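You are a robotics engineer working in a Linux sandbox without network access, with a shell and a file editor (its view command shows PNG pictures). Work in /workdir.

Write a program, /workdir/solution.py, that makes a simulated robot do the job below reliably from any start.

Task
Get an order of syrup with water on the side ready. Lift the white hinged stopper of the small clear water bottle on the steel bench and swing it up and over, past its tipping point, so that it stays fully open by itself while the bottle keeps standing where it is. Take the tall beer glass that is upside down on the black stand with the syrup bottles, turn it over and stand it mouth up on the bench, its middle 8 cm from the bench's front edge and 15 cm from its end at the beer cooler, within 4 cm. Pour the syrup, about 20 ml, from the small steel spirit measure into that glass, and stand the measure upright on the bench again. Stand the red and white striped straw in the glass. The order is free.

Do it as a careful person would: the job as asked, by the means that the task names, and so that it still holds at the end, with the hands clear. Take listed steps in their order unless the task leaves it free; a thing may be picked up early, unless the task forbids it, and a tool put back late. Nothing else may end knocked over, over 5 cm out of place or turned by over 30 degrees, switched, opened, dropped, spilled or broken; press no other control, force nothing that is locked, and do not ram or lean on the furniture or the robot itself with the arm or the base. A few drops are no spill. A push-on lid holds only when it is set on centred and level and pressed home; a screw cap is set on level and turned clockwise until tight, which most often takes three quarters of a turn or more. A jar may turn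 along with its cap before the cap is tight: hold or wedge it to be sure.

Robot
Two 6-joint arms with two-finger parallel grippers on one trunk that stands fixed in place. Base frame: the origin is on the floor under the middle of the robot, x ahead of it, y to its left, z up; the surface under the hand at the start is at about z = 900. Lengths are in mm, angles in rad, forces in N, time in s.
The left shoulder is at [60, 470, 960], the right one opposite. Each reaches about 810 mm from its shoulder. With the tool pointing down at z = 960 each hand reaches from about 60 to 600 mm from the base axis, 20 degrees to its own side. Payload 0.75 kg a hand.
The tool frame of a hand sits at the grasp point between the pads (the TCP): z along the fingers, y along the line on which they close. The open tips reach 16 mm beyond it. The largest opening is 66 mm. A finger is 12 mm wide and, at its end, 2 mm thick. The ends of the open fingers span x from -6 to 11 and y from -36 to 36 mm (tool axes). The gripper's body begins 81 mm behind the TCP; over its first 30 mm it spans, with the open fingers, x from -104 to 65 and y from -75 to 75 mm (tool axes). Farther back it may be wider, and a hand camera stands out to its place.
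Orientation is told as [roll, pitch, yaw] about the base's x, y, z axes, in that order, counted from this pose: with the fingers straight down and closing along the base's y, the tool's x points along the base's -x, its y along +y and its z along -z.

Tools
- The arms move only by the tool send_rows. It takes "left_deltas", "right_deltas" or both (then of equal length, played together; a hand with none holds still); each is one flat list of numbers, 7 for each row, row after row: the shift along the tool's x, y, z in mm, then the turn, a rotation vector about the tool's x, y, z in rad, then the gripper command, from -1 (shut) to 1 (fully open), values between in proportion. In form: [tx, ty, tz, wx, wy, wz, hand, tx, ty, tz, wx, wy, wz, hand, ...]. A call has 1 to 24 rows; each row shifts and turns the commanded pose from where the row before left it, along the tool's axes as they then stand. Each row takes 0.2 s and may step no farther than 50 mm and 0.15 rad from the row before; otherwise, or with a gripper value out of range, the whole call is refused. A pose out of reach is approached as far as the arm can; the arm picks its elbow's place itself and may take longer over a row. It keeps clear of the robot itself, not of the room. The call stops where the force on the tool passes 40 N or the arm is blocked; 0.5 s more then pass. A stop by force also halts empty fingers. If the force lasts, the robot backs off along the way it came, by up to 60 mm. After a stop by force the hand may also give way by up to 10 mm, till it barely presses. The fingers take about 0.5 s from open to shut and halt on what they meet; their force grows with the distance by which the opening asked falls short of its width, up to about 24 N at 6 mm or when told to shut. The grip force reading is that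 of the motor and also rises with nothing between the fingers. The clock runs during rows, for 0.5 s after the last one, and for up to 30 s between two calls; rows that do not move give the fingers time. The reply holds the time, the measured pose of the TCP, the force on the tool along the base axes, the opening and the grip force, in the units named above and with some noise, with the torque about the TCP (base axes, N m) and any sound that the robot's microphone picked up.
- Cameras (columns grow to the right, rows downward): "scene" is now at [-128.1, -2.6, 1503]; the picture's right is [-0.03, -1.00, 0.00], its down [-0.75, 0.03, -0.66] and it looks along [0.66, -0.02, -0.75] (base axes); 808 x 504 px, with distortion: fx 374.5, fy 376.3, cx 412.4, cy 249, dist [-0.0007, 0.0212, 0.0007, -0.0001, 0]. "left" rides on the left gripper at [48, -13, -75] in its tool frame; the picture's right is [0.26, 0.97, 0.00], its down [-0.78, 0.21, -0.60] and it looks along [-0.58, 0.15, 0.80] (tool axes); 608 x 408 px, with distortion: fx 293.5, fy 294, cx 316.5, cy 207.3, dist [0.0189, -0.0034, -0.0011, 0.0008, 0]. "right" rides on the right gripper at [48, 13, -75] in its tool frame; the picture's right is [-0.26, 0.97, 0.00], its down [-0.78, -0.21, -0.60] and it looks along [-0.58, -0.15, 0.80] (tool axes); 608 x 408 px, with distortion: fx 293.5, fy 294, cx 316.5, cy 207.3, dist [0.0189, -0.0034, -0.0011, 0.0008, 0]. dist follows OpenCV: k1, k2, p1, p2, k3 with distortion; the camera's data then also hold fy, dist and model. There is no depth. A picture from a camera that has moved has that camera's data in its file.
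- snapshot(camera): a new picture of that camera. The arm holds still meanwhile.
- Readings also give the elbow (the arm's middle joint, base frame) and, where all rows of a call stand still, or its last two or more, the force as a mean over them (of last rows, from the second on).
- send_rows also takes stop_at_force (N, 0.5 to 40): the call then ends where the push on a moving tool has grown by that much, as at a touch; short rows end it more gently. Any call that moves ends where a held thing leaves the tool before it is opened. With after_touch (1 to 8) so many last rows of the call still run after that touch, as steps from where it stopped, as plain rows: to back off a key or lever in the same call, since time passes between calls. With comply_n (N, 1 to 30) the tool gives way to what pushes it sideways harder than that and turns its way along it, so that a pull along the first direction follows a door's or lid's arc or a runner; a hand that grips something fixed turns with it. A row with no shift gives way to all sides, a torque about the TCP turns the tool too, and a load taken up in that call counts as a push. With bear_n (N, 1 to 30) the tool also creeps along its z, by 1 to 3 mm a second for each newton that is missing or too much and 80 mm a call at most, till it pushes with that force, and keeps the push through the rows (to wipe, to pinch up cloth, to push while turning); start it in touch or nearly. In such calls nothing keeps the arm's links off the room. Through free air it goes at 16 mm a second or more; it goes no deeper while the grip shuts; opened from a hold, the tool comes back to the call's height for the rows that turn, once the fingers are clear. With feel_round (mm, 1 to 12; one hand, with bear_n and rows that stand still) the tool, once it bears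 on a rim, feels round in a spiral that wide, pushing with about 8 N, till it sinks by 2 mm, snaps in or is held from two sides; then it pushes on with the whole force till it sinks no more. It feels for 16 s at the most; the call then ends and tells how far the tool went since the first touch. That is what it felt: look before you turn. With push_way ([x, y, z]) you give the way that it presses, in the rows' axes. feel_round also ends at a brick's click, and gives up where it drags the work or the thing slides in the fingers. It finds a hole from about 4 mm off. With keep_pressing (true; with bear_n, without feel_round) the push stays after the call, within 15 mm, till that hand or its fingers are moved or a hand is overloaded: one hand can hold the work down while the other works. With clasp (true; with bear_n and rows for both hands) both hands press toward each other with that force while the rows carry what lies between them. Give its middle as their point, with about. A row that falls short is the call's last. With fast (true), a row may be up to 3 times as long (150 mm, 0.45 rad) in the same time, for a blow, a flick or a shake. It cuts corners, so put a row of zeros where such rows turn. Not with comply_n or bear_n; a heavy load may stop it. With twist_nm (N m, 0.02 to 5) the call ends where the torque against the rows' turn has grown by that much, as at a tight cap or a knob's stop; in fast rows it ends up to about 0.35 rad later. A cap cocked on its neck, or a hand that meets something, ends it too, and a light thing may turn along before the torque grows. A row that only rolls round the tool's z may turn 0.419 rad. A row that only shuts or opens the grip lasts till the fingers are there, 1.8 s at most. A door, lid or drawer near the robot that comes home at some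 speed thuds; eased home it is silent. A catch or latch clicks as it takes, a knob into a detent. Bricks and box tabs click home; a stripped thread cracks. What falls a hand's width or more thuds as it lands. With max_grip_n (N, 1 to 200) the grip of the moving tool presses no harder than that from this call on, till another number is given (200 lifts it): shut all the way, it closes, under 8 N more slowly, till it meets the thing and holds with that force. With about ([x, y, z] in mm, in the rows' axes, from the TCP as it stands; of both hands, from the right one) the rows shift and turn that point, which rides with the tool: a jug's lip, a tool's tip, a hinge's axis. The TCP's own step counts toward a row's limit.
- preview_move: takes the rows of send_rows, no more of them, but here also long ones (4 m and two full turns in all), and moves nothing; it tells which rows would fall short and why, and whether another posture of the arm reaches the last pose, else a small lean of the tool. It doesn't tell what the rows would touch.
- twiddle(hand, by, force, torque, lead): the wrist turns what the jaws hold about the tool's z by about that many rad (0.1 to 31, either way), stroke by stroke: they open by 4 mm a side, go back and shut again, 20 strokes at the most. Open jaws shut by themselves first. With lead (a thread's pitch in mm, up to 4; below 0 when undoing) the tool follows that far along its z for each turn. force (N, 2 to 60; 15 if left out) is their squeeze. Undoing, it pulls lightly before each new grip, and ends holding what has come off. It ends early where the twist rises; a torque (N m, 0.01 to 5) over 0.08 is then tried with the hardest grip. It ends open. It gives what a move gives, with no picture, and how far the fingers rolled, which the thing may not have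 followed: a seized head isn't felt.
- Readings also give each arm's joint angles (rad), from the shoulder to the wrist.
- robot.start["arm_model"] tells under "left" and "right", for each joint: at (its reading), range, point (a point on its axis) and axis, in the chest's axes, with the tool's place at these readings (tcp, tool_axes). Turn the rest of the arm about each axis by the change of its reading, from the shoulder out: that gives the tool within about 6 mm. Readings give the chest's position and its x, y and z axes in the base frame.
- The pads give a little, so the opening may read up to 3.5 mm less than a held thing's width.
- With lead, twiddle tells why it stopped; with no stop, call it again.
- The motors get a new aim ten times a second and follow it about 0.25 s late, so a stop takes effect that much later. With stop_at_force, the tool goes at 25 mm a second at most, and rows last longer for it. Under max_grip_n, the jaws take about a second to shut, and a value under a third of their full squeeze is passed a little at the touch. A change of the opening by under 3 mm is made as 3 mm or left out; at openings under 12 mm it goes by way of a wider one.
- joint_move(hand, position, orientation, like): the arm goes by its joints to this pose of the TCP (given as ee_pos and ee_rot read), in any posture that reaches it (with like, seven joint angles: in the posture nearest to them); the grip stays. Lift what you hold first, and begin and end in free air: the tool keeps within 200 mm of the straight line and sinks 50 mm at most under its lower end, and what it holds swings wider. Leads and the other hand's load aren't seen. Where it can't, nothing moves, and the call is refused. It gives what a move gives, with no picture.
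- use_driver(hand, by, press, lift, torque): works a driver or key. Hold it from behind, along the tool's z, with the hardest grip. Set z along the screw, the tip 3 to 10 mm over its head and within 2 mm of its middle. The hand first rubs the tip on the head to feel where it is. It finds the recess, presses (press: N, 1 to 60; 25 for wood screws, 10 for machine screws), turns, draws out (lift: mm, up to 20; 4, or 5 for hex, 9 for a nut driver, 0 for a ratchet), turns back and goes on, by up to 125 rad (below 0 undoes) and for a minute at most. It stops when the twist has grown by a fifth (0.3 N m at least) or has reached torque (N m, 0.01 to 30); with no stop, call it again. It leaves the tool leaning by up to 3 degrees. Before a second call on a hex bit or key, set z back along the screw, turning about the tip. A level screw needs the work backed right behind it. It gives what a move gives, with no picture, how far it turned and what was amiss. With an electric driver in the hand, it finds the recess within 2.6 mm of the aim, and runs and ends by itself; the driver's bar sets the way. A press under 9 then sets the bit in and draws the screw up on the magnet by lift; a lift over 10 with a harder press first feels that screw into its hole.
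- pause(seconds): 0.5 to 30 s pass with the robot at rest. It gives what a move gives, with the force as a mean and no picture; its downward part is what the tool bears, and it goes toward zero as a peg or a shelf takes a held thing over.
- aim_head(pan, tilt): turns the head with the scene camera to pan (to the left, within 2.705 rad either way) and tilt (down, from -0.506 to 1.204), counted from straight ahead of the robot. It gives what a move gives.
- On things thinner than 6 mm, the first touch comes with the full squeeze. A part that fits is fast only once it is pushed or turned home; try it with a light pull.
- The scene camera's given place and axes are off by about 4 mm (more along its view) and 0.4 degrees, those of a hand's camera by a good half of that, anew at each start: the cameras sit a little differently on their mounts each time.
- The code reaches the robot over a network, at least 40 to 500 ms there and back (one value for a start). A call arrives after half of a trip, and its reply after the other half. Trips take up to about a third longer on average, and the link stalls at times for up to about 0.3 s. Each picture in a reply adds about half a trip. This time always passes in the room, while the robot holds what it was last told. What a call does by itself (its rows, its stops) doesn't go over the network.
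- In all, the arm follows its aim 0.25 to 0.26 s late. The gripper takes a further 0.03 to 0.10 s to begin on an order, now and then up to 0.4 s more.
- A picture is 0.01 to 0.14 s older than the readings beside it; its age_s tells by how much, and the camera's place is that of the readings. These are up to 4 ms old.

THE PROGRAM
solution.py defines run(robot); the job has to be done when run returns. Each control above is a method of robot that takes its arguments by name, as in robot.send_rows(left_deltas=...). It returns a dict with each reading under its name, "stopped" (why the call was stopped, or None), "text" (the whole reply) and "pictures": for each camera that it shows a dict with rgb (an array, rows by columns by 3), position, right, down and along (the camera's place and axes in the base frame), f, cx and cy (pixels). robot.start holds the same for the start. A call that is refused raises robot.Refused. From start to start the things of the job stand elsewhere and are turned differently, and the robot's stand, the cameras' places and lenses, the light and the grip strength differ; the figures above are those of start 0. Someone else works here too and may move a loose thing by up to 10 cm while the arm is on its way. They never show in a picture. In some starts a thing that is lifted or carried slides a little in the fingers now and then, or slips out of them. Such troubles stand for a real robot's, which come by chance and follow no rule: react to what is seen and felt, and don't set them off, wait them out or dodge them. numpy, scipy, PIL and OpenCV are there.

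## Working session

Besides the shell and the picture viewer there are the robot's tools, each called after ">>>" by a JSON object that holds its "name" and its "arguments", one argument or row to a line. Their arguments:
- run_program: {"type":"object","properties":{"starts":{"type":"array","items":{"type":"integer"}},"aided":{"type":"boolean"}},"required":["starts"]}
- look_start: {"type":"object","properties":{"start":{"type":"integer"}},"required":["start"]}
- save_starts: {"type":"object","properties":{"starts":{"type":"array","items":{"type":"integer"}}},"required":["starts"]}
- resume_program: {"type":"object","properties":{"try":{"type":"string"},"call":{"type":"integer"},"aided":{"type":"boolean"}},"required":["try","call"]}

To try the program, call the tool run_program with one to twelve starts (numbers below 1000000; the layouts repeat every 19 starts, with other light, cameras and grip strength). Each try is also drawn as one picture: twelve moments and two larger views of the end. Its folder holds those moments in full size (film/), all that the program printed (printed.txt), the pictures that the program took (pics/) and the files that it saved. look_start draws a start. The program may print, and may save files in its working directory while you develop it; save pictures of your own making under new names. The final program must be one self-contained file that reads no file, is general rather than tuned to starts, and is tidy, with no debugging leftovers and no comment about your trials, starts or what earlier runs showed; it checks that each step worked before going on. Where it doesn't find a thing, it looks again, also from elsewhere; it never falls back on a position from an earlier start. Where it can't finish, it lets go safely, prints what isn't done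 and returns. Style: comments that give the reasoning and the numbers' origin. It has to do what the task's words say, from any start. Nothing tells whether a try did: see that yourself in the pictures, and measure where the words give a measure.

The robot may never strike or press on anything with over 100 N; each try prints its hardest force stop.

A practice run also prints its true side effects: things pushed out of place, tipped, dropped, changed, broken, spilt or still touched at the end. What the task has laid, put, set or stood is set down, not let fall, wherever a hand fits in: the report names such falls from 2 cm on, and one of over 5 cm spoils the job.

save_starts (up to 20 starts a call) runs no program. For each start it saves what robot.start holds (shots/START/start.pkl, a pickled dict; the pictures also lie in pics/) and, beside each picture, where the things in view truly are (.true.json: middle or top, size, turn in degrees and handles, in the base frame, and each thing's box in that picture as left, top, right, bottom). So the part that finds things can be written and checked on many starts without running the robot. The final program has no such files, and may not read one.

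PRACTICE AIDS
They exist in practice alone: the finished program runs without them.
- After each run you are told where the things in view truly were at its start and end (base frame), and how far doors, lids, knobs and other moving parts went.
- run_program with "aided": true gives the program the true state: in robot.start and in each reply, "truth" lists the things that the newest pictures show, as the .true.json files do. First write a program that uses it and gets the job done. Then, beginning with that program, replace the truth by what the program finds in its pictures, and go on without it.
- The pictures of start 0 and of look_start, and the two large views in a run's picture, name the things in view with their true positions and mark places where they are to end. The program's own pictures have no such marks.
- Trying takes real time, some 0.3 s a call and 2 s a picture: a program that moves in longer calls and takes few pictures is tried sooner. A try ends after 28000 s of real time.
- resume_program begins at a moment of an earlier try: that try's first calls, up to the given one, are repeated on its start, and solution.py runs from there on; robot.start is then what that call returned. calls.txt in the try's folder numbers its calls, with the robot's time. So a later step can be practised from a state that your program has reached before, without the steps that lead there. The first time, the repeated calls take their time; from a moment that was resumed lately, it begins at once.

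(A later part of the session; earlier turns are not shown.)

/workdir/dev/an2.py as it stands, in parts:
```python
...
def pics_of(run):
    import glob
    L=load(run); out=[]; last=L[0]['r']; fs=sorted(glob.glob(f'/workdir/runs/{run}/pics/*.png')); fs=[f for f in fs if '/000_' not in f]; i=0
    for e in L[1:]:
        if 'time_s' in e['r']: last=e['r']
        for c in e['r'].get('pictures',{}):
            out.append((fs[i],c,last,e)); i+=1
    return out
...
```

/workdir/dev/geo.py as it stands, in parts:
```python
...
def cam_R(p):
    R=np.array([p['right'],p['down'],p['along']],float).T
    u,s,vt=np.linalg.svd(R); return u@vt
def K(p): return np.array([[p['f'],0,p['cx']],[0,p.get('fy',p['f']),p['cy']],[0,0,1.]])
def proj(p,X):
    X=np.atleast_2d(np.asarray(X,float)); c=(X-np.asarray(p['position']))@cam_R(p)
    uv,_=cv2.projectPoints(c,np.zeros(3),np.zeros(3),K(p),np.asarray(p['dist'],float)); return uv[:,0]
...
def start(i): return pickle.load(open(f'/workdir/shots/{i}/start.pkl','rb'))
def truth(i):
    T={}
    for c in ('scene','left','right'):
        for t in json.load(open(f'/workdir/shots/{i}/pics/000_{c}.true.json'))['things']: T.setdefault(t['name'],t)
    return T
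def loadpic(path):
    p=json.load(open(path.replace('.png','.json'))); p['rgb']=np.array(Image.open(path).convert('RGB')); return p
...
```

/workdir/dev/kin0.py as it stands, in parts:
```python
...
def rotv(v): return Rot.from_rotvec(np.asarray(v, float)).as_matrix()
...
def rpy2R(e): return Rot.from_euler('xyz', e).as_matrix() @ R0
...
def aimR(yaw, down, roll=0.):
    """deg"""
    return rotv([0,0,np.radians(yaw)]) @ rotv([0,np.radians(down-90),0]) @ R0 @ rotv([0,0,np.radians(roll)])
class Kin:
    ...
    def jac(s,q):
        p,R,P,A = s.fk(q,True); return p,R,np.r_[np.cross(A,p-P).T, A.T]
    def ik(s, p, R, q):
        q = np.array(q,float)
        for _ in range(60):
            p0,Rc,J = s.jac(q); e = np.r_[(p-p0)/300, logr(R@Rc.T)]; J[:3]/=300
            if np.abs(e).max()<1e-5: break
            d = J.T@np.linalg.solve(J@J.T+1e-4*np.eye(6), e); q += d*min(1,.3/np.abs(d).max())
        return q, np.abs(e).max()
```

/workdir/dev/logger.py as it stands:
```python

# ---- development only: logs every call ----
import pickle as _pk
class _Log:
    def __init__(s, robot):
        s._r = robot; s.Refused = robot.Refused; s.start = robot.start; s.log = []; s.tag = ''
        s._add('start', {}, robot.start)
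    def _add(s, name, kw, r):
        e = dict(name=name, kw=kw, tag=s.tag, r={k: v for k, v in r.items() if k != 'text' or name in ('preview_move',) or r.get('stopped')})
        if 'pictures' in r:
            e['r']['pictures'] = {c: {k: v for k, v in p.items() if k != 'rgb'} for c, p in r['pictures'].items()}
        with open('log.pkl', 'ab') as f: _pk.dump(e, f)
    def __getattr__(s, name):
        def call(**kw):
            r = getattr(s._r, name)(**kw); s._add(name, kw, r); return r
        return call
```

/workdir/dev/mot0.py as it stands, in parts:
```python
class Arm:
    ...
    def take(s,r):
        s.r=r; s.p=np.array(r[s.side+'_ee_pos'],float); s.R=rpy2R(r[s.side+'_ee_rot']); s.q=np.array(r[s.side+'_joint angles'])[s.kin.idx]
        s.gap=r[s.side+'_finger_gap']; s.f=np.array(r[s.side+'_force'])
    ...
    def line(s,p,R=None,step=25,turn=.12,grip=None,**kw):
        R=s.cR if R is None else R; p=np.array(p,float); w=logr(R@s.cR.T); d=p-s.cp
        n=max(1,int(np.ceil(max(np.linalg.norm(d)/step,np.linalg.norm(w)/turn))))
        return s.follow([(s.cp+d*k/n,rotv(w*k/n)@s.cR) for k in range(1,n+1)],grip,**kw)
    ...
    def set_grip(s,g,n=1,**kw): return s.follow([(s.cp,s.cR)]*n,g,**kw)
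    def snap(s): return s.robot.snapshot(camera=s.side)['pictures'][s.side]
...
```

View /workdir/pics/a.png

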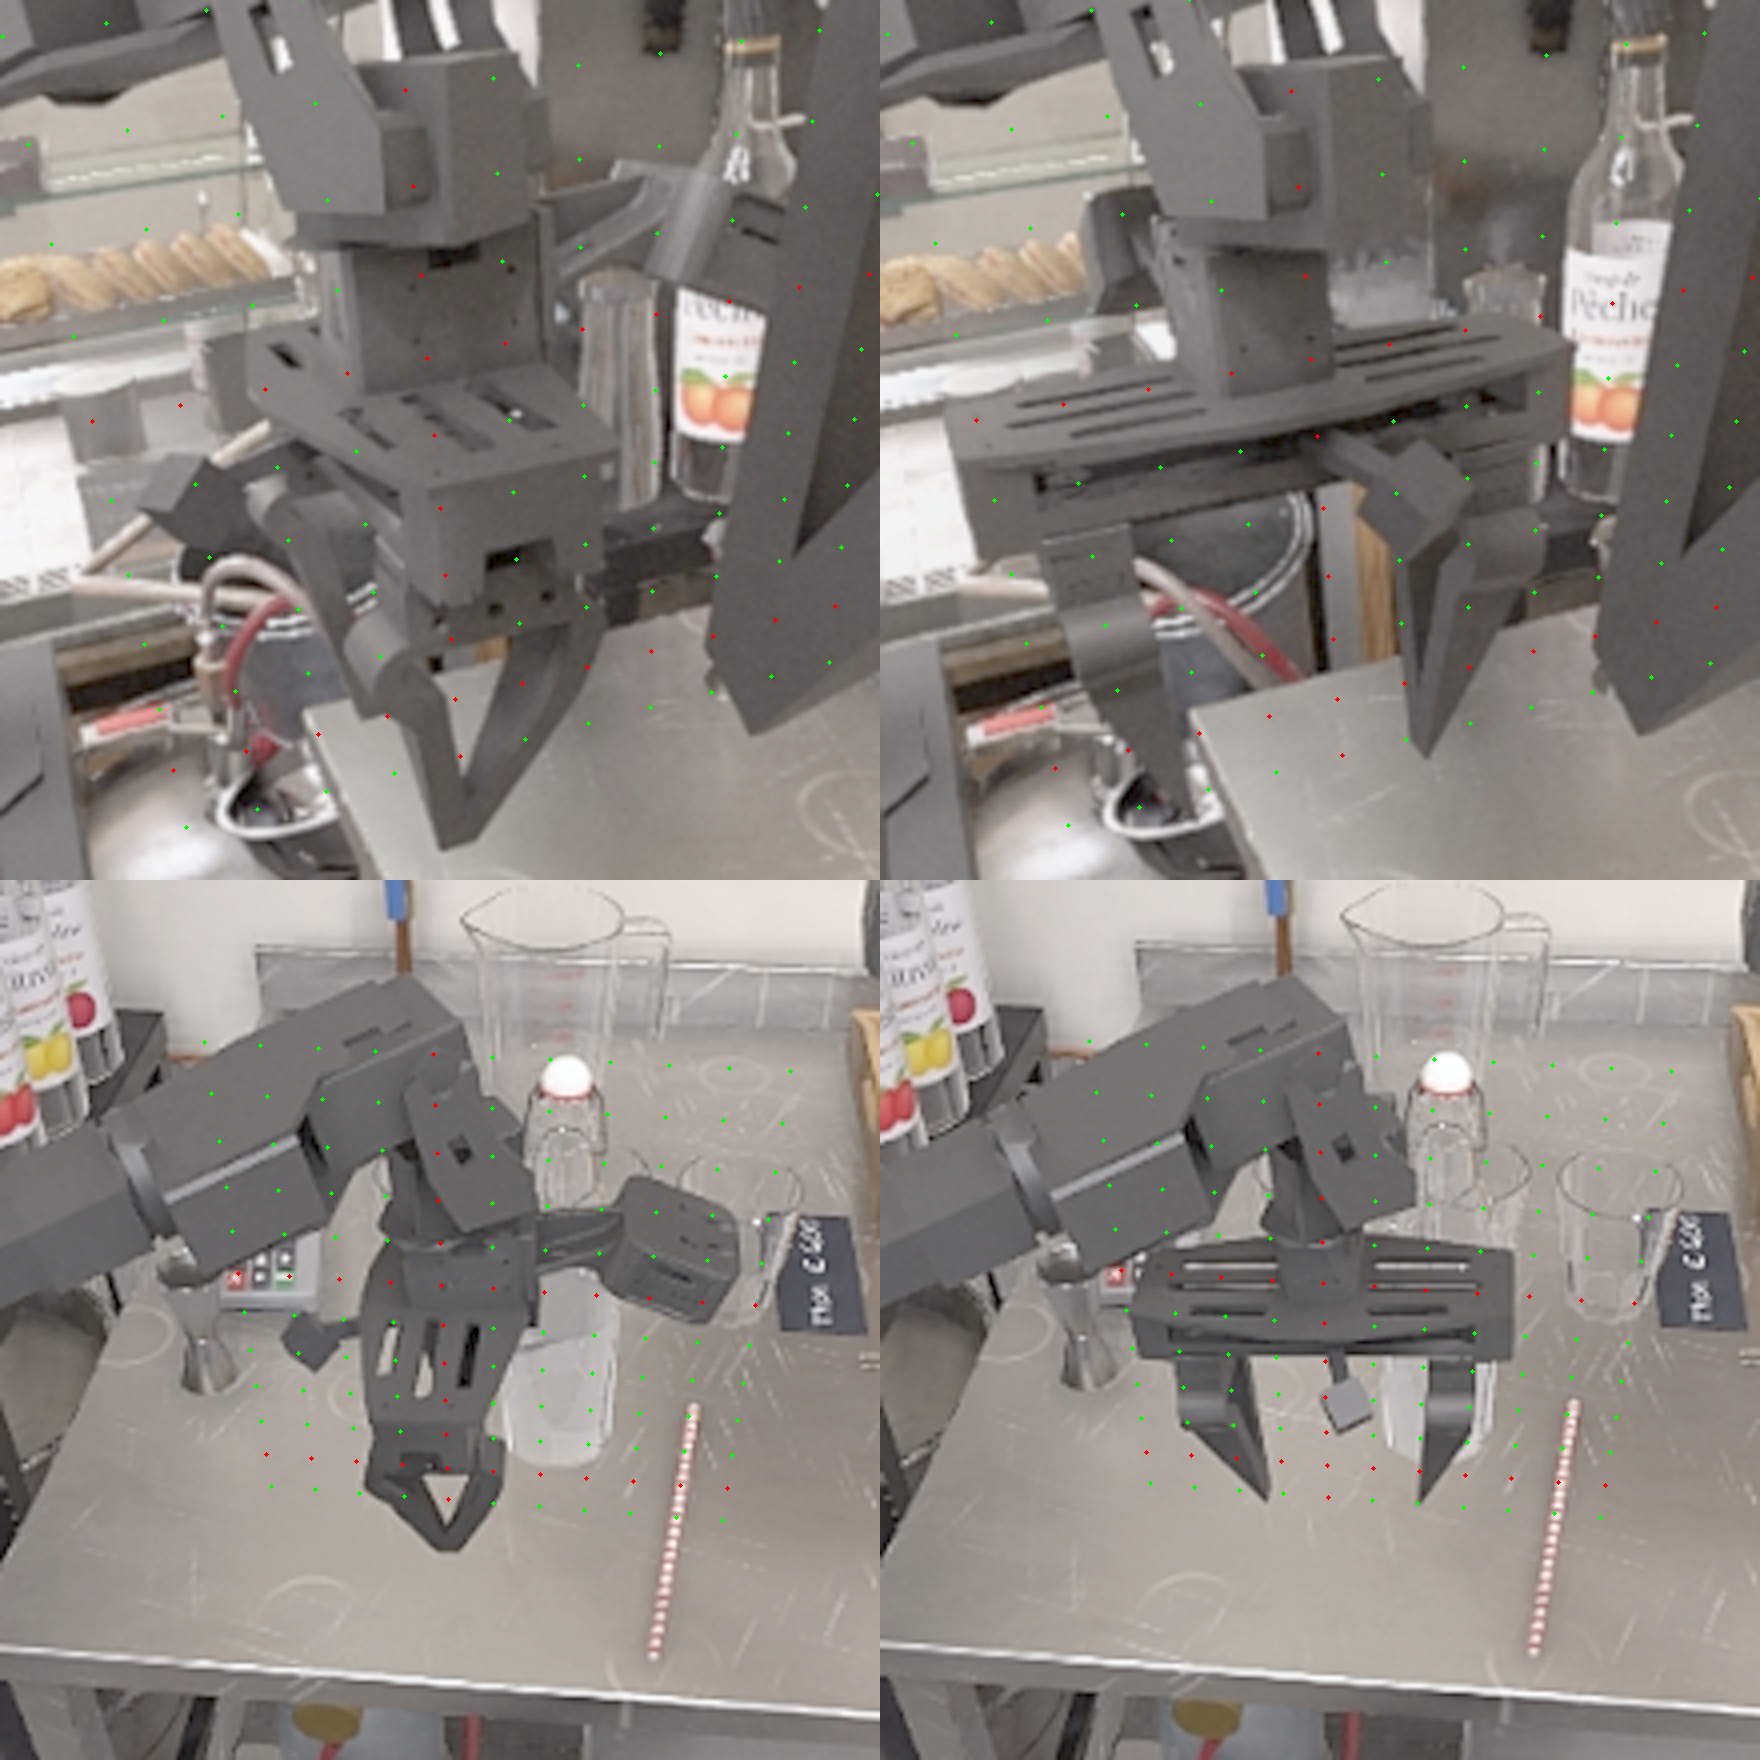

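```bash
cd /workdir
cat > dev/e3.py <<'E'
def run(robot):
    robot=_Log(robot); L=Arm(robot,'left'); Rr=Arm(robot,'right')
    robot.aim_head(pan=0.0,tilt=0.85); robot.snapshot(camera='scene')
    rng=np.random.default_rng(0)
    for k in range(24):
        p=[rng.uniform(260,480),rng.uniform(-520,-220),rng.uniform(1030,1180)]
        rad=np.degrees(np.arctan2(p[1]+470,p[0]-60))
        yaw=rad+rng.uniform(-50,50); down=rng.uniform(55,110); roll=rng.uniform(-40,40) if k<12 else rng.uniform(70,130)
        if k>=12: down=rng.uniform(40,80)
        R=aimR(yaw,down,roll); q,e=Rr.kin.ik(np.array(p),R,Rr.q)
        if e>1e-3 or (q<Rr.kin.rng[:,0]+.05).any() or (q>Rr.kin.rng[:,1]-.05).any(): continue
        Rr.line(p,R); Rr.set_grip(1); Rr.snap()
        if k%4==0:
            Rr.line(Rr.cp+[0,15,0]); Rr.set_grip(1); Rr.snap()
            Rr.line(Rr.cp+[0,-30,0]);Rr.line(Rr.cp+[0,15,0]); Rr.set_grip(1); Rr.snap()
E
cat dev/kin0.py dev/logger.py dev/mot0.py dev/e3.py > solution.py; cd dev; cat > an3.py <<'E'
from geo import *
def ortho(p,x0,x1,y0,y1,res,z=900):
    xs=np.arange(x1,x0,-res); ys=np.arange(y1,y0,-res); X,Y=np.meshgrid(xs,ys,indexing='ij')
    uv=proj(p,np.c_[X.ravel(),Y.ravel(),np.full(X.size,z)]).reshape(*X.shape,2).astype(np.float32)
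    return cv2.remap(p['rgb'],uv[...,0],uv[...,1],cv2.INTER_CUBIC)
if __name__=='__main__':
    s=start(3)['pictures']
    ims=[]
    for c in ('scene','right'):
        o=ortho(s[c],280,760,-800,400,1.)
        g=cv2.cvtColor(o,cv2.COLOR_RGB2GRAY).astype(np.float32); h=cv2.GaussianBlur(g,(0,0),1.)-cv2.GaussianBlur(g,(0,0),5)
        ims.append(np.clip(128+h*10,0,255).astype(np.uint8))
    Image.fromarray(np.vstack(ims)).save('/workdir/pics/a.png')
E
python3 an3.py
```

```text
(no output)
```

>>> {"name": "run_program", "arguments": {
  "starts": [3,8]
}}

```text
start 3: the program ran to its end; ended at 125 s after 113 calls; force stops 0; side effects: none; picture: runs/007_start3/film.png
truly, at the start (base frame, mm): swing stopper middle [498.0, 30.0, 1143.0], turned to 0.0 degrees (shut 0.0, open 125.0); tall beer glass middle [588.0, 501.0, 979.0], turned 75.0 degrees; steel work bench top [670.0, -410.0, 900.0], turned -90.0 degrees; spirit measure middle [535.0, 261.0, 944.0], turned -91.0 degrees; paper straw middle [431.0, -44.0, 903.0], turned -7.0 degrees; black steel stand middle [784.0, 670.0, 450.0], turned -90.0 degrees; water flow lever middle [485.0, 613.0, 1274.0], turned to 80.0 degrees (shut 0.0, open 90.0); faceted tumbler middle [446.0, 651.0, 1021.0], turned -80.0 degrees; paper towel middle [469.0, 688.0, 971.0], its own corners [[396.0, 825.0, 973.0], [396.0, 569.0, 947.0], [542.0, 562.0, 950.0], [542.0, 825.0, 974.0]], 96% lying open; drip tray grid middle [469.0, 701.0, 970.0], turned -90.0 degrees; syrup bottle cap middle [666.0, 481.0, 1206.0], turned -48.0 degrees; peach syrup bottle middle [666.0, 481.0, 1058.0], turned -48.0 degrees; bar spoon middle [585.0, -310.0, 904.0], turned -90.0 degrees; braided beer hose middle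 [452.0, 562.0, 768.0]; card reader cancel key middle [605.0, 256.0, 925.0], slid to -0.0 (shut 0.0, open 2.0); card reader seven key middle [621.0, 258.0, 928.0], slid to -0.0 (shut 0.0, open 2.0)
truly, at the end (base frame, mm): swing stopper middle [498.0, 30.0, 1143.0], turned to 0.0 degrees (shut 0.0, open 125.0); tall beer glass middle [588.0, 501.0, 979.0], turned 75.0 degrees; steel work bench top [670.0, -410.0, 900.0], turned -90.0 degrees; spirit measure middle [535.0, 261.0, 944.0], turned -91.0 degrees; paper straw middle [431.0, -44.0, 903.0], turned -7.0 degrees; black steel stand middle [784.0, 670.0, 450.0], turned -90.0 degrees; water flow lever middle [485.0, 613.0, 1274.0], turned to 80.0 degrees (shut 0.0, open 90.0); faceted tumbler middle [446.0, 651.0, 1021.0], turned -80.0 degrees; bar spoon middle [585.0, -310.0, 904.0], turned -90.0 degrees; kitchen scale tare button middle [604.0, -735.0, 919.0], slid to -0.0 (shut 0.0, open 2.0); tongs middle [675.0, -386.0, 915.0], turned -90.0 degrees; paper towel middle [469.0, 688.0, 971.0], its own corners [[396.0, 825.0, 973.0], [396.0, 569.0, 947.0], [542.0, 562.0, 950.0], [542.0, 825.0, 974.0]], 96% lying open; drip tray grid middle [469.0, 701.0, 970.0], turned -90.0 degrees; kitchen scale middle [690.0, -680.0, 909.0], turned -90.0 degrees; syrup bottle cap middle [666.0, 481.0, 1206.0], turned -48.0 degrees; top drawer middle [542.0, -300.0, 779.0], slid to 0.0 (shut 0.0, open 475.0)
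truly, parts that move: swing stopper turns from 0 (shut) to 125 (open) degrees: 0 at the start, 0 to 0 on the way, 0 at the end; water flow lever turns from 0 (shut) to 90 (open) degrees: 80 at the start, 80 to 80 on the way, 80 at the end; card reader cancel key slides from 0 (shut) to 2 (open) mm: -0 at the start, -0 to -0 on the way, -0 at the end; card reader seven key slides from 0 (shut) to 2 (open) mm: -0 at the start, -0 to -0 on the way, -0 at the end; top drawer slides from 0 (shut) to 475 (open) mm: 0 at the start, 0 to 0 on the way, 0 at the end; kitchen scale tare button slides from 0 (shut) to 2 (open) mm: -0 at the start, -0 to -0 on the way, -0 at the end

start 8: the program ran to its end; ended at 98 s after 113 calls; force stops 0; side effects: none; picture: runs/007_start8/film.png
truly, at the start (base frame, mm): swing stopper middle [498.0, -20.0, 1143.0], turned to 0.0 degrees (shut 0.0, open 125.0); tall beer glass middle [588.0, 451.0, 979.0], turned 75.0 degrees; steel work bench top [670.0, -460.0, 900.0], turned -90.0 degrees; spirit measure middle [502.0, 73.0, 944.0], turned -46.0 degrees; paper straw middle [354.0, -115.0, 903.0], turned -133.0 degrees; black steel stand middle [784.0, 620.0, 450.0], turned -90.0 degrees; water flow lever middle [485.0, 563.0, 1274.0], turned to 80.0 degrees (shut 0.0, open 90.0); faceted tumbler middle [446.0, 601.0, 1021.0], turned -80.0 degrees; chilled water tap handle middle [453.0, 598.0, 1339.0], turned to 0.0 degrees (shut 0.0, open 48.0); paper towel middle [469.0, 638.0, 971.0], its own corners [[396.0, 775.0, 973.0], [396.0, 519.0, 947.0], [542.0, 512.0, 950.0], [542.0, 775.0, 974.0]], 96% lying open; drip tray grid middle [469.0, 651.0, 970.0], turned -90.0 degrees; beer tap handle middle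 [453.0, 683.0, 1345.0], turned to 0.0 degrees (shut 0.0, open 48.0); syrup bottle cap middle [666.0, 431.0, 1206.0], turned -48.0 degrees; bar spoon middle [585.0, -360.0, 904.0], turned -90.0 degrees; peach syrup bottle middle [666.0, 431.0, 1058.0], turned -48.0 degrees; braided beer hose middle [452.0, 512.0, 768.0]
truly, at the end (base frame, mm): swing stopper middle [498.0, -20.0, 1143.0], turned to 0.0 degrees (shut 0.0, open 125.0); tall beer glass middle [588.0, 451.0, 979.0], turned 75.0 degrees; steel work bench top [670.0, -460.0, 900.0], turned -90.0 degrees; spirit measure middle [502.0, 73.0, 944.0], turned -46.0 degrees; paper straw middle [354.0, -115.0, 903.0], turned -133.0 degrees; black steel stand middle [784.0, 620.0, 450.0], turned -90.0 degrees; water flow lever middle [485.0, 563.0, 1274.0], turned to 80.0 degrees (shut 0.0, open 90.0); faceted tumbler middle [446.0, 601.0, 1021.0], turned -80.0 degrees; bar spoon middle [585.0, -360.0, 904.0], turned -90.0 degrees; chilled water tap handle middle [453.0, 598.0, 1339.0], turned to 0.0 degrees (shut 0.0, open 48.0); paper towel middle [469.0, 638.0, 971.0], its own corners [[396.0, 775.0, 973.0], [396.0, 519.0, 947.0], [542.0, 512.0, 950.0], [542.0, 775.0, 974.0]], 96% lying open; tongs middle [675.0, -436.0, 915.0], turned -90.0 degrees; drip tray grid middle [469.0, 651.0, 970.0], turned -90.0 degrees; kitchen scale tare button middle [604.0, -785.0, 919.0], slid to -0.0 (shut 0.0, open 2.0); top drawer middle [542.0, -350.0, 779.0], slid to 0.0 (shut 0.0, open 475.0); syrup bottle cap middle [666.0, 431.0, 1206.0], turned -48.0 degrees
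truly, parts that move: swing stopper turns from 0 (shut) to 125 (open) degrees: 0 at the start, 0 to 0 on the way, 0 at the end; water flow lever turns from 0 (shut) to 90 (open) degrees: 80 at the start, 80 to 80 on the way, 80 at the end; chilled water tap handle turns from 0 (shut) to 48 (open) degrees: 0 at the start, 0 to 0 on the way, 0 at the end; beer tap handle turns from 0 (shut) to 48 (open) degrees: 0 at the start, 0 to 0 on the way, 0 at the end; bucket bail turns from 0 (shut) to 170 (open) degrees: -0 at the start, -0 to -0 on the way, -0 at the end; top drawer slides from 0 (shut) to 475 (open) mm: 0 at the start, 0 to 0 on the way, 0 at the end; kitchen scale tare button slides from 0 (shut) to 2 (open) mm: -0 at the start, -0 to -0 on the way, -0 at the end
```

View /workdir/pics/a.png

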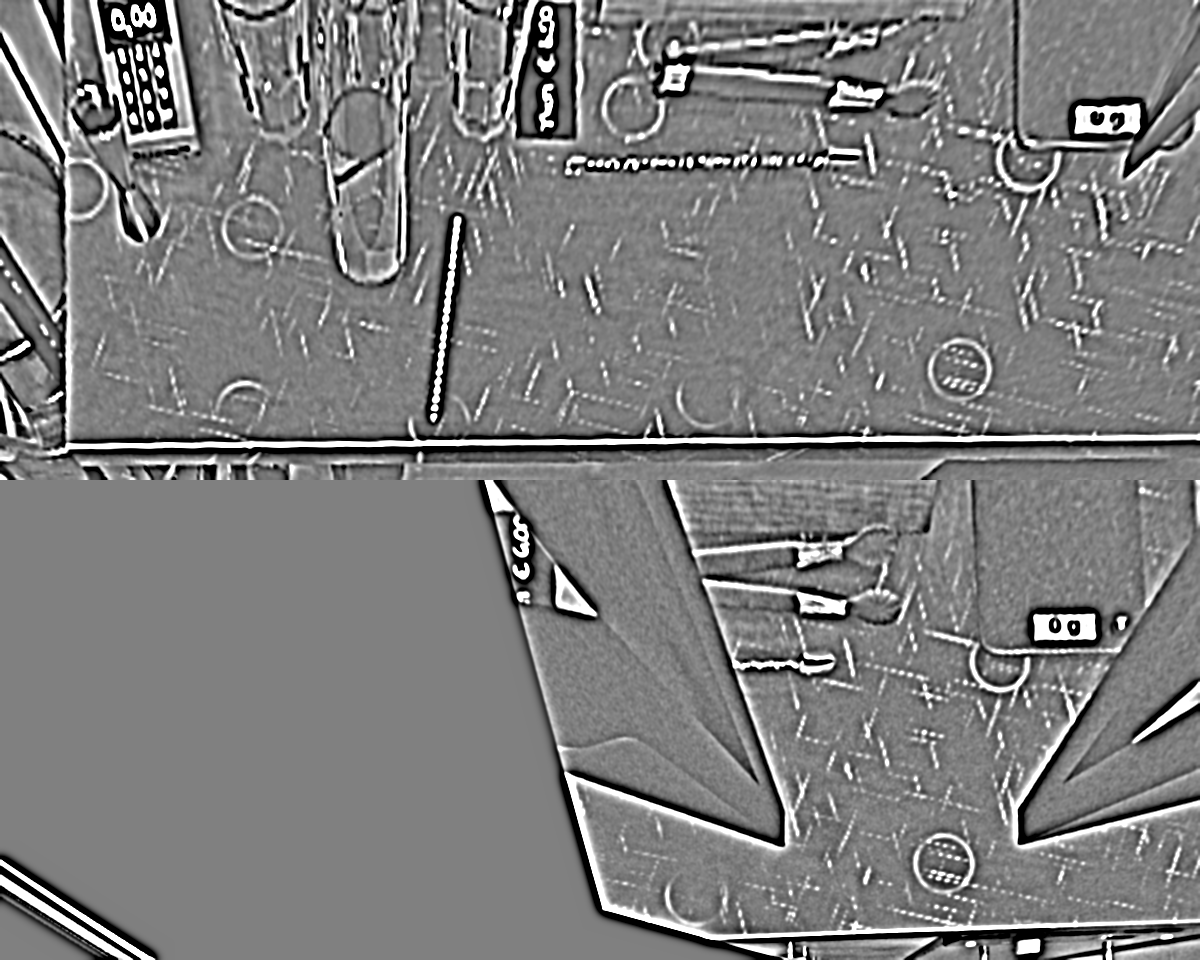

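```bash
cd /workdir/dev; cat > reg0.py <<'E'
from geo import *; from kin0 import *
from scipy.optimize import least_squares
from scipy.ndimage import maximum_filter
RES=1.5
class Cam:
    def __init__(s,p):
        s.rgb=p.get('rgb'); s.o=np.array(p['position'],float); s.R=cam_R(p); s.K=K(p); s.d=np.array(p['dist'],float)
    def moved(s,x):
        import copy; c=copy.copy(s); c.R=rotv(x[:3])@s.R; c.o=s.o+(x[3:6] if len(x)>3 else 0); return c
    def proj(s,X):
        c=(np.asarray(X,float)-s.o)@s.R; z=np.maximum(c[...,2],1e-3); x=np.clip(c[...,0]/z,-2,2); y=np.clip(c[...,1]/z,-2,2); r=x*x+y*y
        k1,k2,p1,p2,k3=s.d; g=1+r*(k1+r*(k2+r*k3))
        return np.stack([s.K[0,0]*(x*g+2*p1*x*y+p2*(r+2*x*x))+s.K[0,2], s.K[1,1]*(y*g+p1*(r+2*y*y)+2*p2*x*y)+s.K[1,2]],-1)
def grid(x0,x1,y0,y1):
    X,Y=np.meshgrid(np.arange(x0,x1,RES),np.arange(y0,y1,RES),indexing='ij'); return np.stack([X,Y,np.full(X.shape,900.)],-1)
def texture(c,G,maxd=1200):
    uv=c.proj(G).astype(np.float32); h,w=c.rgb.shape[:2]
    g=np.log(cv2.cvtColor(c.rgb,cv2.COLOR_RGB2GRAY).astype(np.float32)+10)
    o=cv2.remap(g,uv[...,0],uv[...,1],cv2.INTER_LINEAR)
    ok=(uv[...,0]>2)&(uv[...,0]<w-3)&(uv[...,1]>2)&(uv[...,1]<h-3)&(np.linalg.norm(G-c.o,axis=-1)<maxd)&(o>np.log(55))
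    ok=cv2.erode(ok.astype(np.uint8),np.ones((9,9),np.uint8)).astype(np.float32)
    t=cv2.GaussianBlur(o,(0,0),1.)-cv2.GaussianBlur(o,(0,0),3.5)
    return np.tanh(t/.02)*ok, ok
def patches(c,G,ref,refok,S,H=16):
    t,ok=texture(c,G,3.2*(c.o[2]-900)); out=[]
    for i in range(H+S,G.shape[0]-H-S,H):
        for j in range(H+S,G.shape[1]-H-S,H):
            if ok[i-H:i+H+1,j-H:j+H+1].mean()<.75 or refok[i,j]<.5: continue
            m=cv2.matchTemplate(ref[i-H-S:i+H+S+1,j-H-S:j+H+S+1],t[i-H:i+H+1,j-H:j+H+1],cv2.TM_CCOEFF_NORMED)
            out.append((G[i,j],m))
    return np.array([o[0] for o in out]),np.array([o[1] for o in out])
def register(c0,G,ref,refok,sp=15.):
    S=40; P,M=patches(c0,G,ref,refok,S)
    if len(P)<6: return None
    M=np.maximum(maximum_filter(M,(1,5,5)),0)**2
    a=np.radians(np.arange(-7,7.1,.7)); W=np.stack(np.meshgrid(a,a,a),-1).reshape(-1,3)
    D=np.einsum('wij,pj->wpi',Rot.from_rotvec(W).as_matrix(),P-c0.o); Q=c0.o+D*((900-c0.o[2])/D[...,2])[...,None]
    I=np.rint((Q-P)[...,:2]/RES).astype(int)+S; inside=((I>=0)&(I<=2*S)).all(-1); I=np.clip(I,0,2*S)
    sc=(M[np.arange(len(P)),I[...,0],I[...,1]]*inside).sum(1); x=np.r_[W[sc.argmax()],0,0,0]
    for S in (7,4,3):
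        c=c0.moved(x); P,M=patches(c,G,ref,refok,S); U=[];X=[];Wt=[]
        for p,m in zip(P,M):
            i,j=np.unravel_index(m.argmax(),m.shape)
            if m[i,j]<.4 or min(i,j)==0 or max(i,j)==2*S: continue
            Hs=np.array([[m[i+1,j]+m[i-1,j]-2*m[i,j],(m[i+1,j+1]+m[i-1,j-1]-m[i+1,j-1]-m[i-1,j+1])/4],[0,m[i,j+1]+m[i,j-1]-2*m[i,j]]]); Hs[1,0]=Hs[0,1]
            ev,V=np.linalg.eigh(-Hs)
            if ev[0]<=.005: continue
            d=-np.linalg.solve(Hs,[(m[i+1,j]-m[i-1,j])/2,(m[i,j+1]-m[i,j-1])/2])
            X.append(p+np.r_[(np.array([i,j])-S+np.clip(d,-1,1))*RES,0]); U.append(p-c.o); Wt.append((V*np.sqrt(ev/.15)).T*m[i,j])
        if len(X)<6: return None
        X=np.array(X);U=np.array(U)@rotv(x[:3]);Wt=np.array(Wt)
        def res(x):
            D=U@rotv(x[:3]).T; o=c0.o+x[3:]; Q=o+D*((900-o[2])/D[:,2])[:,None]
            return np.r_[np.einsum('pij,pj->pi',Wt,(Q-X)[:,:2]).ravel()/.4,x[3:]/sp]
        r=least_squares(res,x,loss='cauchy',x_scale=[.01]*3+[3]*3); x=r.x
    e=np.linalg.norm(r.fun[:-3].reshape(-1,2),axis=1); cov=np.linalg.inv(r.jac.T@r.jac)
    return x,int((e<2).sum()),len(P),cov
if __name__=='__main__':
    import sys,time; from an2 import pics_of
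    np.set_printoptions(precision=1,suppress=True,linewidth=200)
    for run in sys.argv[1:]:
        ps=pics_of(run); sc=Cam(loadpic(ps[0][0])); n=int(run.split('start')[1])%19; bx,by,_=truth(n)['steel work bench']['top']
        G=grid(bx-360-80,bx+150,-950,by+750+80); ref,ok=texture(sc,G); m=(G[...,0]>bx-365)&(G[...,1]<by+755); ref*=m; ok*=m; out=[]
        for f,c,r,e in ps[1:]:
            t=time.time(); cam=Cam(loadpic(f)); z=register(cam,G,ref,ok)
            if z is None: print(f[-13:],'none'); continue
            x,ni,n,cov=z; P=np.array(r[c+'_ee_pos']); R=rpy2R(r[c+'_ee_rot']); dt=cam.o+x[3:]+rotv(x[:3])@(P-cam.o)-P
            print(f[-13:],ni,n,'rot',np.degrees(x[:3]),'tool',np.degrees(R.T@x[:3]),'tcp',dt,'sd',np.sqrt(np.diag(cov))*[57,57,57,1,1,1],'q',np.array(r[c+'_joint angles']),round(time.time()-t,1))
            out.append((x,ni,cov,cam.o,r,c))
        pickle.dump(out,open(f'/workdir/runs/{run}/reg.pkl','wb'))
E
python3 reg0.py 007_start3 007_start8 | cut -c1-170
```

```text
005_right.png 114 160 rot [-2.1 -1.3 -1.2] tool [-0.9 -2.3  1.3] tcp [ 8.7 -1.6  1.9] sd [0.  0.  0.  0.3 0.1 0.4] q [0.  0.  0.  1.6 0.1 1.6 1.3] 0.5
009_right.png 116 166 rot [-2.1 -1.3 -1.2] tool [-0.9 -2.2  1.3] tcp [ 8.4 -1.6  2.1] sd [0.  0.  0.  0.3 0.1 0.4] q [0.1 0.  0.  1.6 0.1 1.6 1.4] 0.4
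013_right.png 115 162 rot [-2.1 -1.3 -1.2] tool [-0.9 -2.3  1.3] tcp [ 8.7 -2.1  2.1] sd [0.  0.  0.  0.3 0.1 0.4] q [0.  0.  0.  1.6 0.1 1.6 1.3] 0.4
017_right.png 92 143 rot [-2.2 -1.5 -1.8] tool [ 0.2 -2.6  1.9] tcp [ 6.1 -1.3  3.8] sd [0.1 0.2 0.  0.9 0.5 0.4] q [-0.2  0.3  0.   0.9  0.1  2.1  0.6] 0.4
020_right.png 133 158 rot [-1.8 -1.7 -1.4] tool [ 0.5 -2.3  1.4] tcp [ 8.6 -1.1  1.8] sd [0.  0.  0.  0.2 0.2 0.3] q [ 0.3 -0.2  0.   1.9  0.   1.5  0.8] 0.4
024_right.png 187 339 rot [-1.5 -1.4 -1.9] tool [2.  0.2 2. ] tcp [8.2 0.1 6.4] sd [0.  0.1 0.  0.5 0.2 0.3] q [ 0.2  0.   0.   1.1 -0.   2.  -0.6] 0.8
028_right.png 189 344 rot [-1.5 -1.5 -2. ] tool [2.  0.1 2.1] tcp [8.1 0.6 5.8] sd [0.  0.1 0.  0.5 0.2 0.3] q [ 0.3  0.1  0.   1.1 -0.   2.  -0.6] 0.6
032_right.png 195 330 rot [-1.6 -1.4 -1.9] tool [2.  0.2 2.1] tcp [8.3 0.3 6.3] sd [0.  0.1 0.  0.5 0.2 0.3] q [ 0.2  0.1  0.   1.1 -0.   2.  -0.6] 0.6
036_right.png 122 225 rot [-1.4 -1.2 -1.4] tool [1.9 0.3 1.2] tcp [ 7.2 -2.4  5.3] sd [0.  0.1 0.  0.3 0.2 0.2] q [ 0.2 -0.   0.   1.7  0.   1.4 -0.7] 0.4
039_right.png 197 328 rot [-1.  -1.9 -2. ] tool [ 2.  -0.9  1.9] tcp [5.9 3.7 3.1] sd [0.  0.  0.  0.3 0.2 0.2] q [ 0.6  0.1  0.   1.1 -0.   1.9 -0. ] 0.7
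043_right.png 124 203 rot [-1.2 -0.4 -1.7] tool [1.7 0.3 1.2] tcp [ 5.6 -4.   4.3] sd [0.  0.  0.  0.2 0.3 0.2] q [-0.  -0.2  0.   1.8  0.3  1.3 -0.7] 0.4
046_right.png 187 340 rot [-1.3 -1.9 -1.8] tool [ 1.9 -0.4  2.2] tcp [7.4 2.2 2.9] sd [0.  0.  0.  0.3 0.2 0.2] q [ 0.7 -0.   0.   1.3  0.1  2.  -0.2] 0.7
050_right.png 181 331 rot [-1.3 -1.9 -1.8] tool [ 1.9 -0.4  2.2] tcp [7.5 2.3 2.5] sd [0.  0.  0.  0.3 0.2 0.2] q [ 0.7 -0.   0.   1.3  0.1  2.1 -0.2] 0.7
054_right.png 185 328 rot [-1.3 -1.9 -1.8] tool [ 1.9 -0.4  2.2] tcp [7.5 2.3 3.1] sd [0.  0.1 0.  0.3 0.2 0.2] q [ 0.7 -0.   0.   1.3  0.1  2.1 -0.2] 0.6
058_right.png 184 353 rot [-0.9 -0.2 -1.6] tool [1.  1.1 1.2] tcp [ 5.6 -6.5  6. ] sd [0.  0.  0.  0.3 0.2 0.3] q [-0.2 -0.5  0.   2.   0.2  1.4 -1.3] 0.7
062_right.png 131 173 rot [-1.1 -1.1 -1.5] tool [ 1.5 -1.3  1. ] tcp [ 6.6 -2.2  3.6] sd [0.  0.  0.  0.2 0.3 0.2] q [-0.  -0.4  0.   2.1  0.1  1.2  0. ] 0.4
065_right.png 191 261 rot [-0.8 -2.2 -1.4] tool [-0.4 -2.3  1.5] tcp [6.1 2.8 1.7] sd [0.  0.  0.  0.2 0.1 0.3] q [ 0.8 -0.1  0.   1.6 -0.   1.6  1.3] 0.6
069_right.png 150 219 rot [-0.7 -1.9 -1.4] tool [-2.1 -0.6  1.1] tcp [6.2 3.3 2.9] sd [0.  0.  0.  0.3 0.1 0.3] q [ 0.7 -0.1  0.   1.5 -0.   1.5  2.4] 0.5
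072_right.png 154 224 rot [-0.6 -1.9 -1.4] tool [-2.1 -0.5  1.1] tcp [6.4 3.6 2.7] sd [0.  0.  0.  0.3 0.1 0.3] q [ 0.7 -0.   0.   1.5 -0.   1.5  2.4] 0.5
077_right.png 152 218 rot [-0.7 -1.9 -1.4] tool [-2.1 -0.6  1.1] tcp [6.4 3.1 2.8] sd [0.  0.  0.  0.3 0.1 0.3] q [ 0.7 -0.1  0.   1.5 -0.   1.5  2.4] 0.5
080_right.png 232 281 rot [-0.8 -1.6 -1.4] tool [-1.1 -1.8  0.8] tcp [6.2 1.9 2.7] sd [0.  0.  0.  0.2 0.1 0.2] q [ 0.5 -0.2  0.   1.7  0.   1.3  1.6] 0.7
084_right.png 116 155 rot [-1.   0.1 -1.1] tool [-0.1 -1.4  0.4] tcp [3.9 0.9 1.4] sd [0.  0.1 0.  0.3 0.3 0.3] q [ 0.4 -0.2  0.   2.1  0.8  0.7  1.1] 0.4
088_right.png 144 279 rot [-0.5 -2.2 -1.6] tool [-2.3  0.5  1.4] tcp [4.6 5.  4.4] sd [0.  0.1 0.  0.4 0.2 0.3] q [ 0.6  0.3  0.   0.8 -0.2  1.8  2.8] 0.5
091_right.png 158 212 rot [-1.1 -0.  -2. ] tool [ 0.4 -1.9  1.3] tcp [ 5.6 -2.4  3. ] sd [0.  0.1 0.  0.4 0.3 0.4] q [-0.2 -0.4  0.   1.8  0.5  1.5  0.8] 0.5
095_right.png 169 222 rot [-1.1 -0.2 -1.9] tool [ 0.3 -1.9  1.2] tcp [ 5.3 -2.3  2.7] sd [0.  0.1 0.  0.4 0.3 0.3] q [-0.2 -0.4  0.   1.8  0.5  1.5  0.8] 0.5
099_right.png 163 213 rot [-1.1 -0.1 -2. ] tool [ 0.4 -1.9  1.2] tcp [ 5.6 -2.5  2.9] sd [0.  0.1 0.  0.4 0.3 0.4] q [-0.2 -0.4  0.   1.8  0.5  1.5  0.8] 0.5
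103_right.png 105 141 rot [-0.3 -1.1 -1. ] tool [-1.4 -0.6  0.3] tcp [ 3.7 -0.6  4.9] sd [0.1 0.1 0.  0.6 0.4 0.5] q [-0.2 -0.3  0.   1.9  0.4  0.8  1.5] 0.3
106_right.png 173 216 rot [-0.4 -2.7 -0.7] tool [-2.6 -0.4  1.1] tcp [5.4 5.2 5.8] sd [0.  0.  0.  0.3 0.2 0.4] q [ 0.5 -0.2  0.   1.5 -0.5  1.4  2.3] 0.5
110_right.png 216 274 rot [ 0.5 -1.7 -0.4] tool [-1.6  0.8  0.4] tcp [3.2 5.3 5. ] sd [0.  0.  0.  0.3 0.1 0.2] q [ 0.9 -0.3  0.   1.9 -0.5  1.   2.9] 0.6
113_right.png 198 241 rot [-0.5 -1.  -1.6] tool [-1.2 -1.3  0.8] tcp [ 5.7 -1.4  3.8] sd [0.  0.  0.  0.2 0.2 0.3] q [ 0.1 -0.8  0.   2.2  0.1  1.1  1.6] 0.5
117_right.png 204 248 rot [-0.4 -1.2 -1.5] tool [-1.4 -1.2  0.7] tcp [ 5.7 -0.9  4.4] sd [0.  0.  0.  0.2 0.2 0.3] q [ 0.2 -0.8  0.   2.2  0.   1.1  1.7] 0.5
121_right.png 195 231 rot [-0.6 -1.  -1.6] tool [-1.2 -1.4  0.8] tcp [ 5.6 -1.6  3.5] sd [0.  0.  0.  0.2 0.2 0.3] q [ 0.  -0.8  0.   2.2  0.1  1.2  1.6] 0.4
125_right.png 188 342 rot [-1.4 -0.7 -1.9] tool [ 0.8 -1.9  1.3] tcp [6.2 1.2 2.1] sd [0.  0.  0.  0.3 0.3 0.3] q [ 0.4 -0.2  0.   1.7  0.4  1.4  0.8] 0.6
128_right.png 113 158 rot [-1.  -0.2 -1.5] tool [-0.4 -1.6  0.8] tcp [ 5.6 -2.8  3. ] sd [0.1 0.1 0.  0.5 0.3 0.3] q [-0.2 -0.2  0.   1.8  0.5  1.2  1. ] 0.3
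132_right.png 80 134 rot [-1.4 -2.1 -0.8] tool [-2.5  0.2  1. ] tcp [9.  0.2 6.1] sd [0.1 0.1 0.1 0.6 0.3 0.6] q [ 0.  -0.1  0.   1.6 -0.3  1.3  2.4] 0.3
005_right.png 114 152 rot [ 1.8 -3.8  2.1] tool [-3.8  0.6 -2.7] tcp [-2.6 -3.7 -6.6] sd [0.  0.  0.  0.3 0.1 0.3] q [0.  0.  0.  1.6 0.1 1.6 1.3] 0.4
009_right.png 111 154 rot [ 1.9 -3.7  2. ] tool [-3.7  0.8 -2.6] tcp [-3.  -3.3 -6.9] sd [0.  0.  0.  0.3 0.1 0.3] q [0.1 0.  0.  1.6 0.1 1.6 1.4] 0.3
013_right.png 113 153 rot [ 1.8 -3.8  2.1] tool [-3.8  0.6 -2.7] tcp [-2.9 -3.9 -6.7] sd [0.  0.  0.  0.3 0.1 0.3] q [0.  0.  0.  1.6 0.1 1.6 1.3] 0.3
017_right.png 110 159 rot [ 1.6 -4.   2.8] tool [-3.2 -1.9 -3.5] tcp [ 0.5 -6.2 -4.9] sd [0.1 0.1 0.  0.7 0.4 0.4] q [-0.2  0.3  0.   0.9  0.1  2.1  0.6] 0.3
020_right.png 142 200 rot [ 2.5 -3.   2.3] tool [-3.6 -1.2 -2.4] tcp [-1.3  0.5 -4.6] sd [0.  0.  0.  0.2 0.1 0.3] q [ 0.3 -0.2  0.   1.9  0.   1.5  0.8] 0.4
024_right.png 172 440 rot [ 2.3 -3.1  3.5] tool [ 0.8 -3.8 -3.5] tcp [ 1.9  3.8 -3. ] sd [0.  0.1 0.  0.3 0.2 0.2] q [ 0.2  0.   0.   1.1 -0.   2.  -0.6] 0.8
027_right.png 177 459 rot [ 2.4 -3.   3.5] tool [ 0.7 -3.9 -3.5] tcp [ 1.6  4.2 -3.2] sd [0.  0.1 0.  0.3 0.2 0.2] q [ 0.2  0.1  0.   1.1 -0.   2.  -0.6] 0.8
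031_right.png 172 438 rot [ 2.4 -3.1  3.5] tool [ 0.8 -3.9 -3.4] tcp [ 1.8  3.6 -3.2] sd [0.  0.1 0.  0.3 0.2 0.2] q [ 0.2  0.1  0.   1.1 -0.   2.  -0.6] 0.7
035_right.png 119 263 rot [ 2.1 -3.4  2.4] tool [ 0.9 -3.9 -2.5] tcp [ 2.3  3.1 -1.6] sd [0.  0.  0.  0.3 0.2 0.2] q [ 0.2 -0.   0.   1.7  0.   1.4 -0.7] 0.5
038_right.png 134 372 rot [ 3.  -2.1  3.4] tool [-1.5 -3.6 -3.3] tcp [-0.6  9.1 -2.4] sd [0.  0.1 0.  0.5 0.3 0.3] q [ 0.6  0.1  0.   1.1 -0.   1.9  0. ] 0.7
042_right.png 126 276 rot [ 1.  -4.5  1.3] tool [ 1.3 -4.  -2.2] tcp [ 3.9 -0.   2.7] sd [0.  0.1 0.  0.3 0.3 0.2] q [-0.  -0.2  0.   1.8  0.3  1.3 -0.7] 0.5
045_right.png 202 429 rot [ 4.3 -1.4  2.7] tool [-1.  -3.9 -3.4] tcp [-4.2 10.7 -5.9] sd [0.  0.  0.  0.2 0.2 0.2] q [ 0.7 -0.   0.   1.3  0.1  2.  -0.2] 0.7
049_right.png 192 367 rot [ 4.3 -1.3  2.7] tool [-1.1 -3.8 -3.4] tcp [-4.7 11.2 -5.8] sd [0.  0.  0.  0.3 0.2 0.2] q [ 0.7 -0.   0.   1.3  0.1  2.1 -0.1] 0.7
053_right.png 203 459 rot [ 4.3 -1.4  2.7] tool [-1.  -3.9 -3.4] tcp [-4.2 11.  -6. ] sd [0.  0.  0.  0.2 0.2 0.2] q [ 0.7 -0.   0.   1.3  0.1  2.1 -0.2] 0.8
057_right.png 178 400 rot [ 0.1 -4.4  1.7] tool [ 3.3 -2.5 -2.3] tcp [ 2.8 -0.4  3.8] sd [0.  0.  0.  0.3 0.2 0.3] q [-0.2 -0.5  0.   2.   0.2  1.4 -1.3] 0.7
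060_right.png 125 213 rot [ 0.4 -3.7  2. ] tool [-1.4 -3.5 -2. ] tcp [ 2.3 -2.8  1.9] sd [0.  0.  0.  0.2 0.2 0.2] q [-0.  -0.4  0.   2.1  0.1  1.2  0. ] 0.5
064_right.png 207 354 rot [ 3.4 -1.2  2.7] tool [-3.6  0.7 -2.7] tcp [-4.6  6.2 -4.4] sd [0.  0.  0.  0.2 0.1 0.2] q [ 0.8 -0.1  0.   1.6 -0.   1.6  1.3] 0.7
067_right.png 159 215 rot [ 2.8 -1.8  2.9] tool [-1.   3.5 -2.5] tcp [-7.5  5.9 -2.9] sd [0.  0.  0.  0.3 0.1 0.2] q [ 0.7 -0.1  0.   1.5 -0.   1.5  2.4] 0.5
071_right.png 167 217 rot [ 2.8 -1.7  2.9] tool [-0.9  3.5 -2.5] tcp [-7.4  5.9 -3.1] sd [0.  0.  0.  0.3 0.1 0.2] q [ 0.7 -0.   0.   1.5 -0.   1.5  2.4] 0.4
075_right.png 168 215 rot [ 2.8 -1.8  2.9] tool [-1.   3.5 -2.5] tcp [-7.5  5.6 -3.1] sd [0.  0.  0.  0.3 0.1 0.2] q [ 0.7 -0.1  0.   1.5 -0.   1.5  2.4] 0.5
079_right.png 228 289 rot [ 2.1 -2.7  2.4] tool [-3.3  1.3 -2.2] tcp [-3.3  3.3 -0.2] sd [0.  0.  0.  0.2 0.1 0.2] q [ 0.5 -0.2  0.   1.7  0.   1.3  1.6] 0.6
082_right.png 123 220 rot [ 0.1 -3.6 -1.7] tool [-3.6 -1.2 -1.2] tcp [ 2.2 -6.4  1.6] sd [0.  0.1 0.  0.3 0.3 0.3] q [ 0.4 -0.2  0.   2.   0.8  0.7  1.1] 0.4
086_right.png 184 311 rot [ 2.  -1.8  4. ] tool [ 0.3  3.6 -3.2] tcp [-6.5  5.1 -2.8] sd [0.  0.1 0.  0.4 0.1 0.2] q [ 0.6  0.3  0.   0.8 -0.2  1.8  2.8] 0.6
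089_right.png 182 262 rot [-0.2 -4.7  0.6] tool [-3.6 -1.9 -2.4] tcp [ 1.1 -6.6  3. ] sd [0.  0.1 0.  0.3 0.2 0.3] q [-0.2 -0.4  0.   1.8  0.5  1.5  0.8] 0.5
093_right.png 185 261 rot [ 0.  -4.7  0.8] tool [-3.7 -1.7 -2.4] tcp [ 0.9 -5.7  3. ] sd [0.  0.1 0.  0.3 0.2 0.3] q [-0.2 -0.4  0.   1.8  0.5  1.4  0.8] 0.5
097_right.png 186 268 rot [-0.1 -4.7  0.7] tool [-3.6 -1.8 -2.4] tcp [ 1.4 -6.4  3.1] sd [0.  0.1 0.  0.3 0.2 0.3] q [-0.2 -0.4  0.   1.8  0.5  1.5  0.8] 0.5
101_right.png 108 157 rot [-1.6 -3.6  0.1] tool [-3.6  0.2 -1.6] tcp [ -3.4 -11.6   6.2] sd [0.1 0.1 0.  0.6 0.5 0.4] q [-0.2 -0.3  0.   1.9  0.4  0.8  1.5] 0.3
104_right.png 169 246 rot [ 0.6 -0.9  4.2] tool [-1.4  2.9 -2.8] tcp [-4.9  1.8 -3.6] sd [0.  0.  0.  0.4 0.2 0.5] q [ 0.5 -0.2  0.   1.5 -0.5  1.4  2.3] 0.5
108_right.png 236 303 rot [ 1.2 -0.9  3.5] tool [ 0.6  3.1 -2. ] tcp [-10.1   7.2  -2.5] sd [0.  0.  0.  0.2 0.1 0.1] q [ 0.9 -0.3  0.   1.9 -0.5  1.   2.9] 0.7
111_right.png 236 284 rot [-0.2 -3.7  1.7] tool [-3.4  1.  -2. ] tcp [-2.6 -2.2  4.1] sd [0.  0.  0.  0.2 0.2 0.2] q [ 0.1 -0.8  0.   2.2  0.1  1.1  1.6] 0.5
115_right.png 244 298 rot [ 0.2 -3.4  2. ] tool [-3.1  1.5 -2. ] tcp [-3.4 -0.1  3.4] sd [0.  0.  0.  0.2 0.2 0.2] q [ 0.2 -0.8  0.   2.2  0.   1.1  1.7] 0.5
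119_right.png 231 277 rot [-0.3 -3.7  1.7] tool [-3.4  0.9 -2.1] tcp [-2.5 -2.2  4.1] sd [0.  0.  0.  0.2 0.2 0.2] q [ 0.  -0.8  0.   2.2  0.1  1.2  1.6] 0.5
123_right.png 172 372 rot [ 2.5 -3.7  1.1] tool [-3.6 -1.6 -2.3] tcp [0.7 4.1 1.4] sd [0.  0.1 0.  0.3 0.2 0.3] q [ 0.4 -0.2  0.   1.7  0.4  1.4  0.8] 0.8
126_right.png 115 166 rot [-0.7 -4.4  0.1] tool [-3.9 -1.  -2. ] tcp [-0.1 -9.4  1.9] sd [0.1 0.1 0.  0.4 0.3 0.3] q [-0.3 -0.2  0.   1.8  0.5  1.2  1. ] 0.4
130_right.png 88 134 rot [ 0.7 -2.4  3.6] tool [-1.2  3.4 -2.5] tcp [-5.5 -3.  -4.3] sd [0.1 0.1 0.  0.6 0.3 0.6] q [ 0.  -0.1  0.   1.6 -0.3  1.3  2.4] 0.3
```

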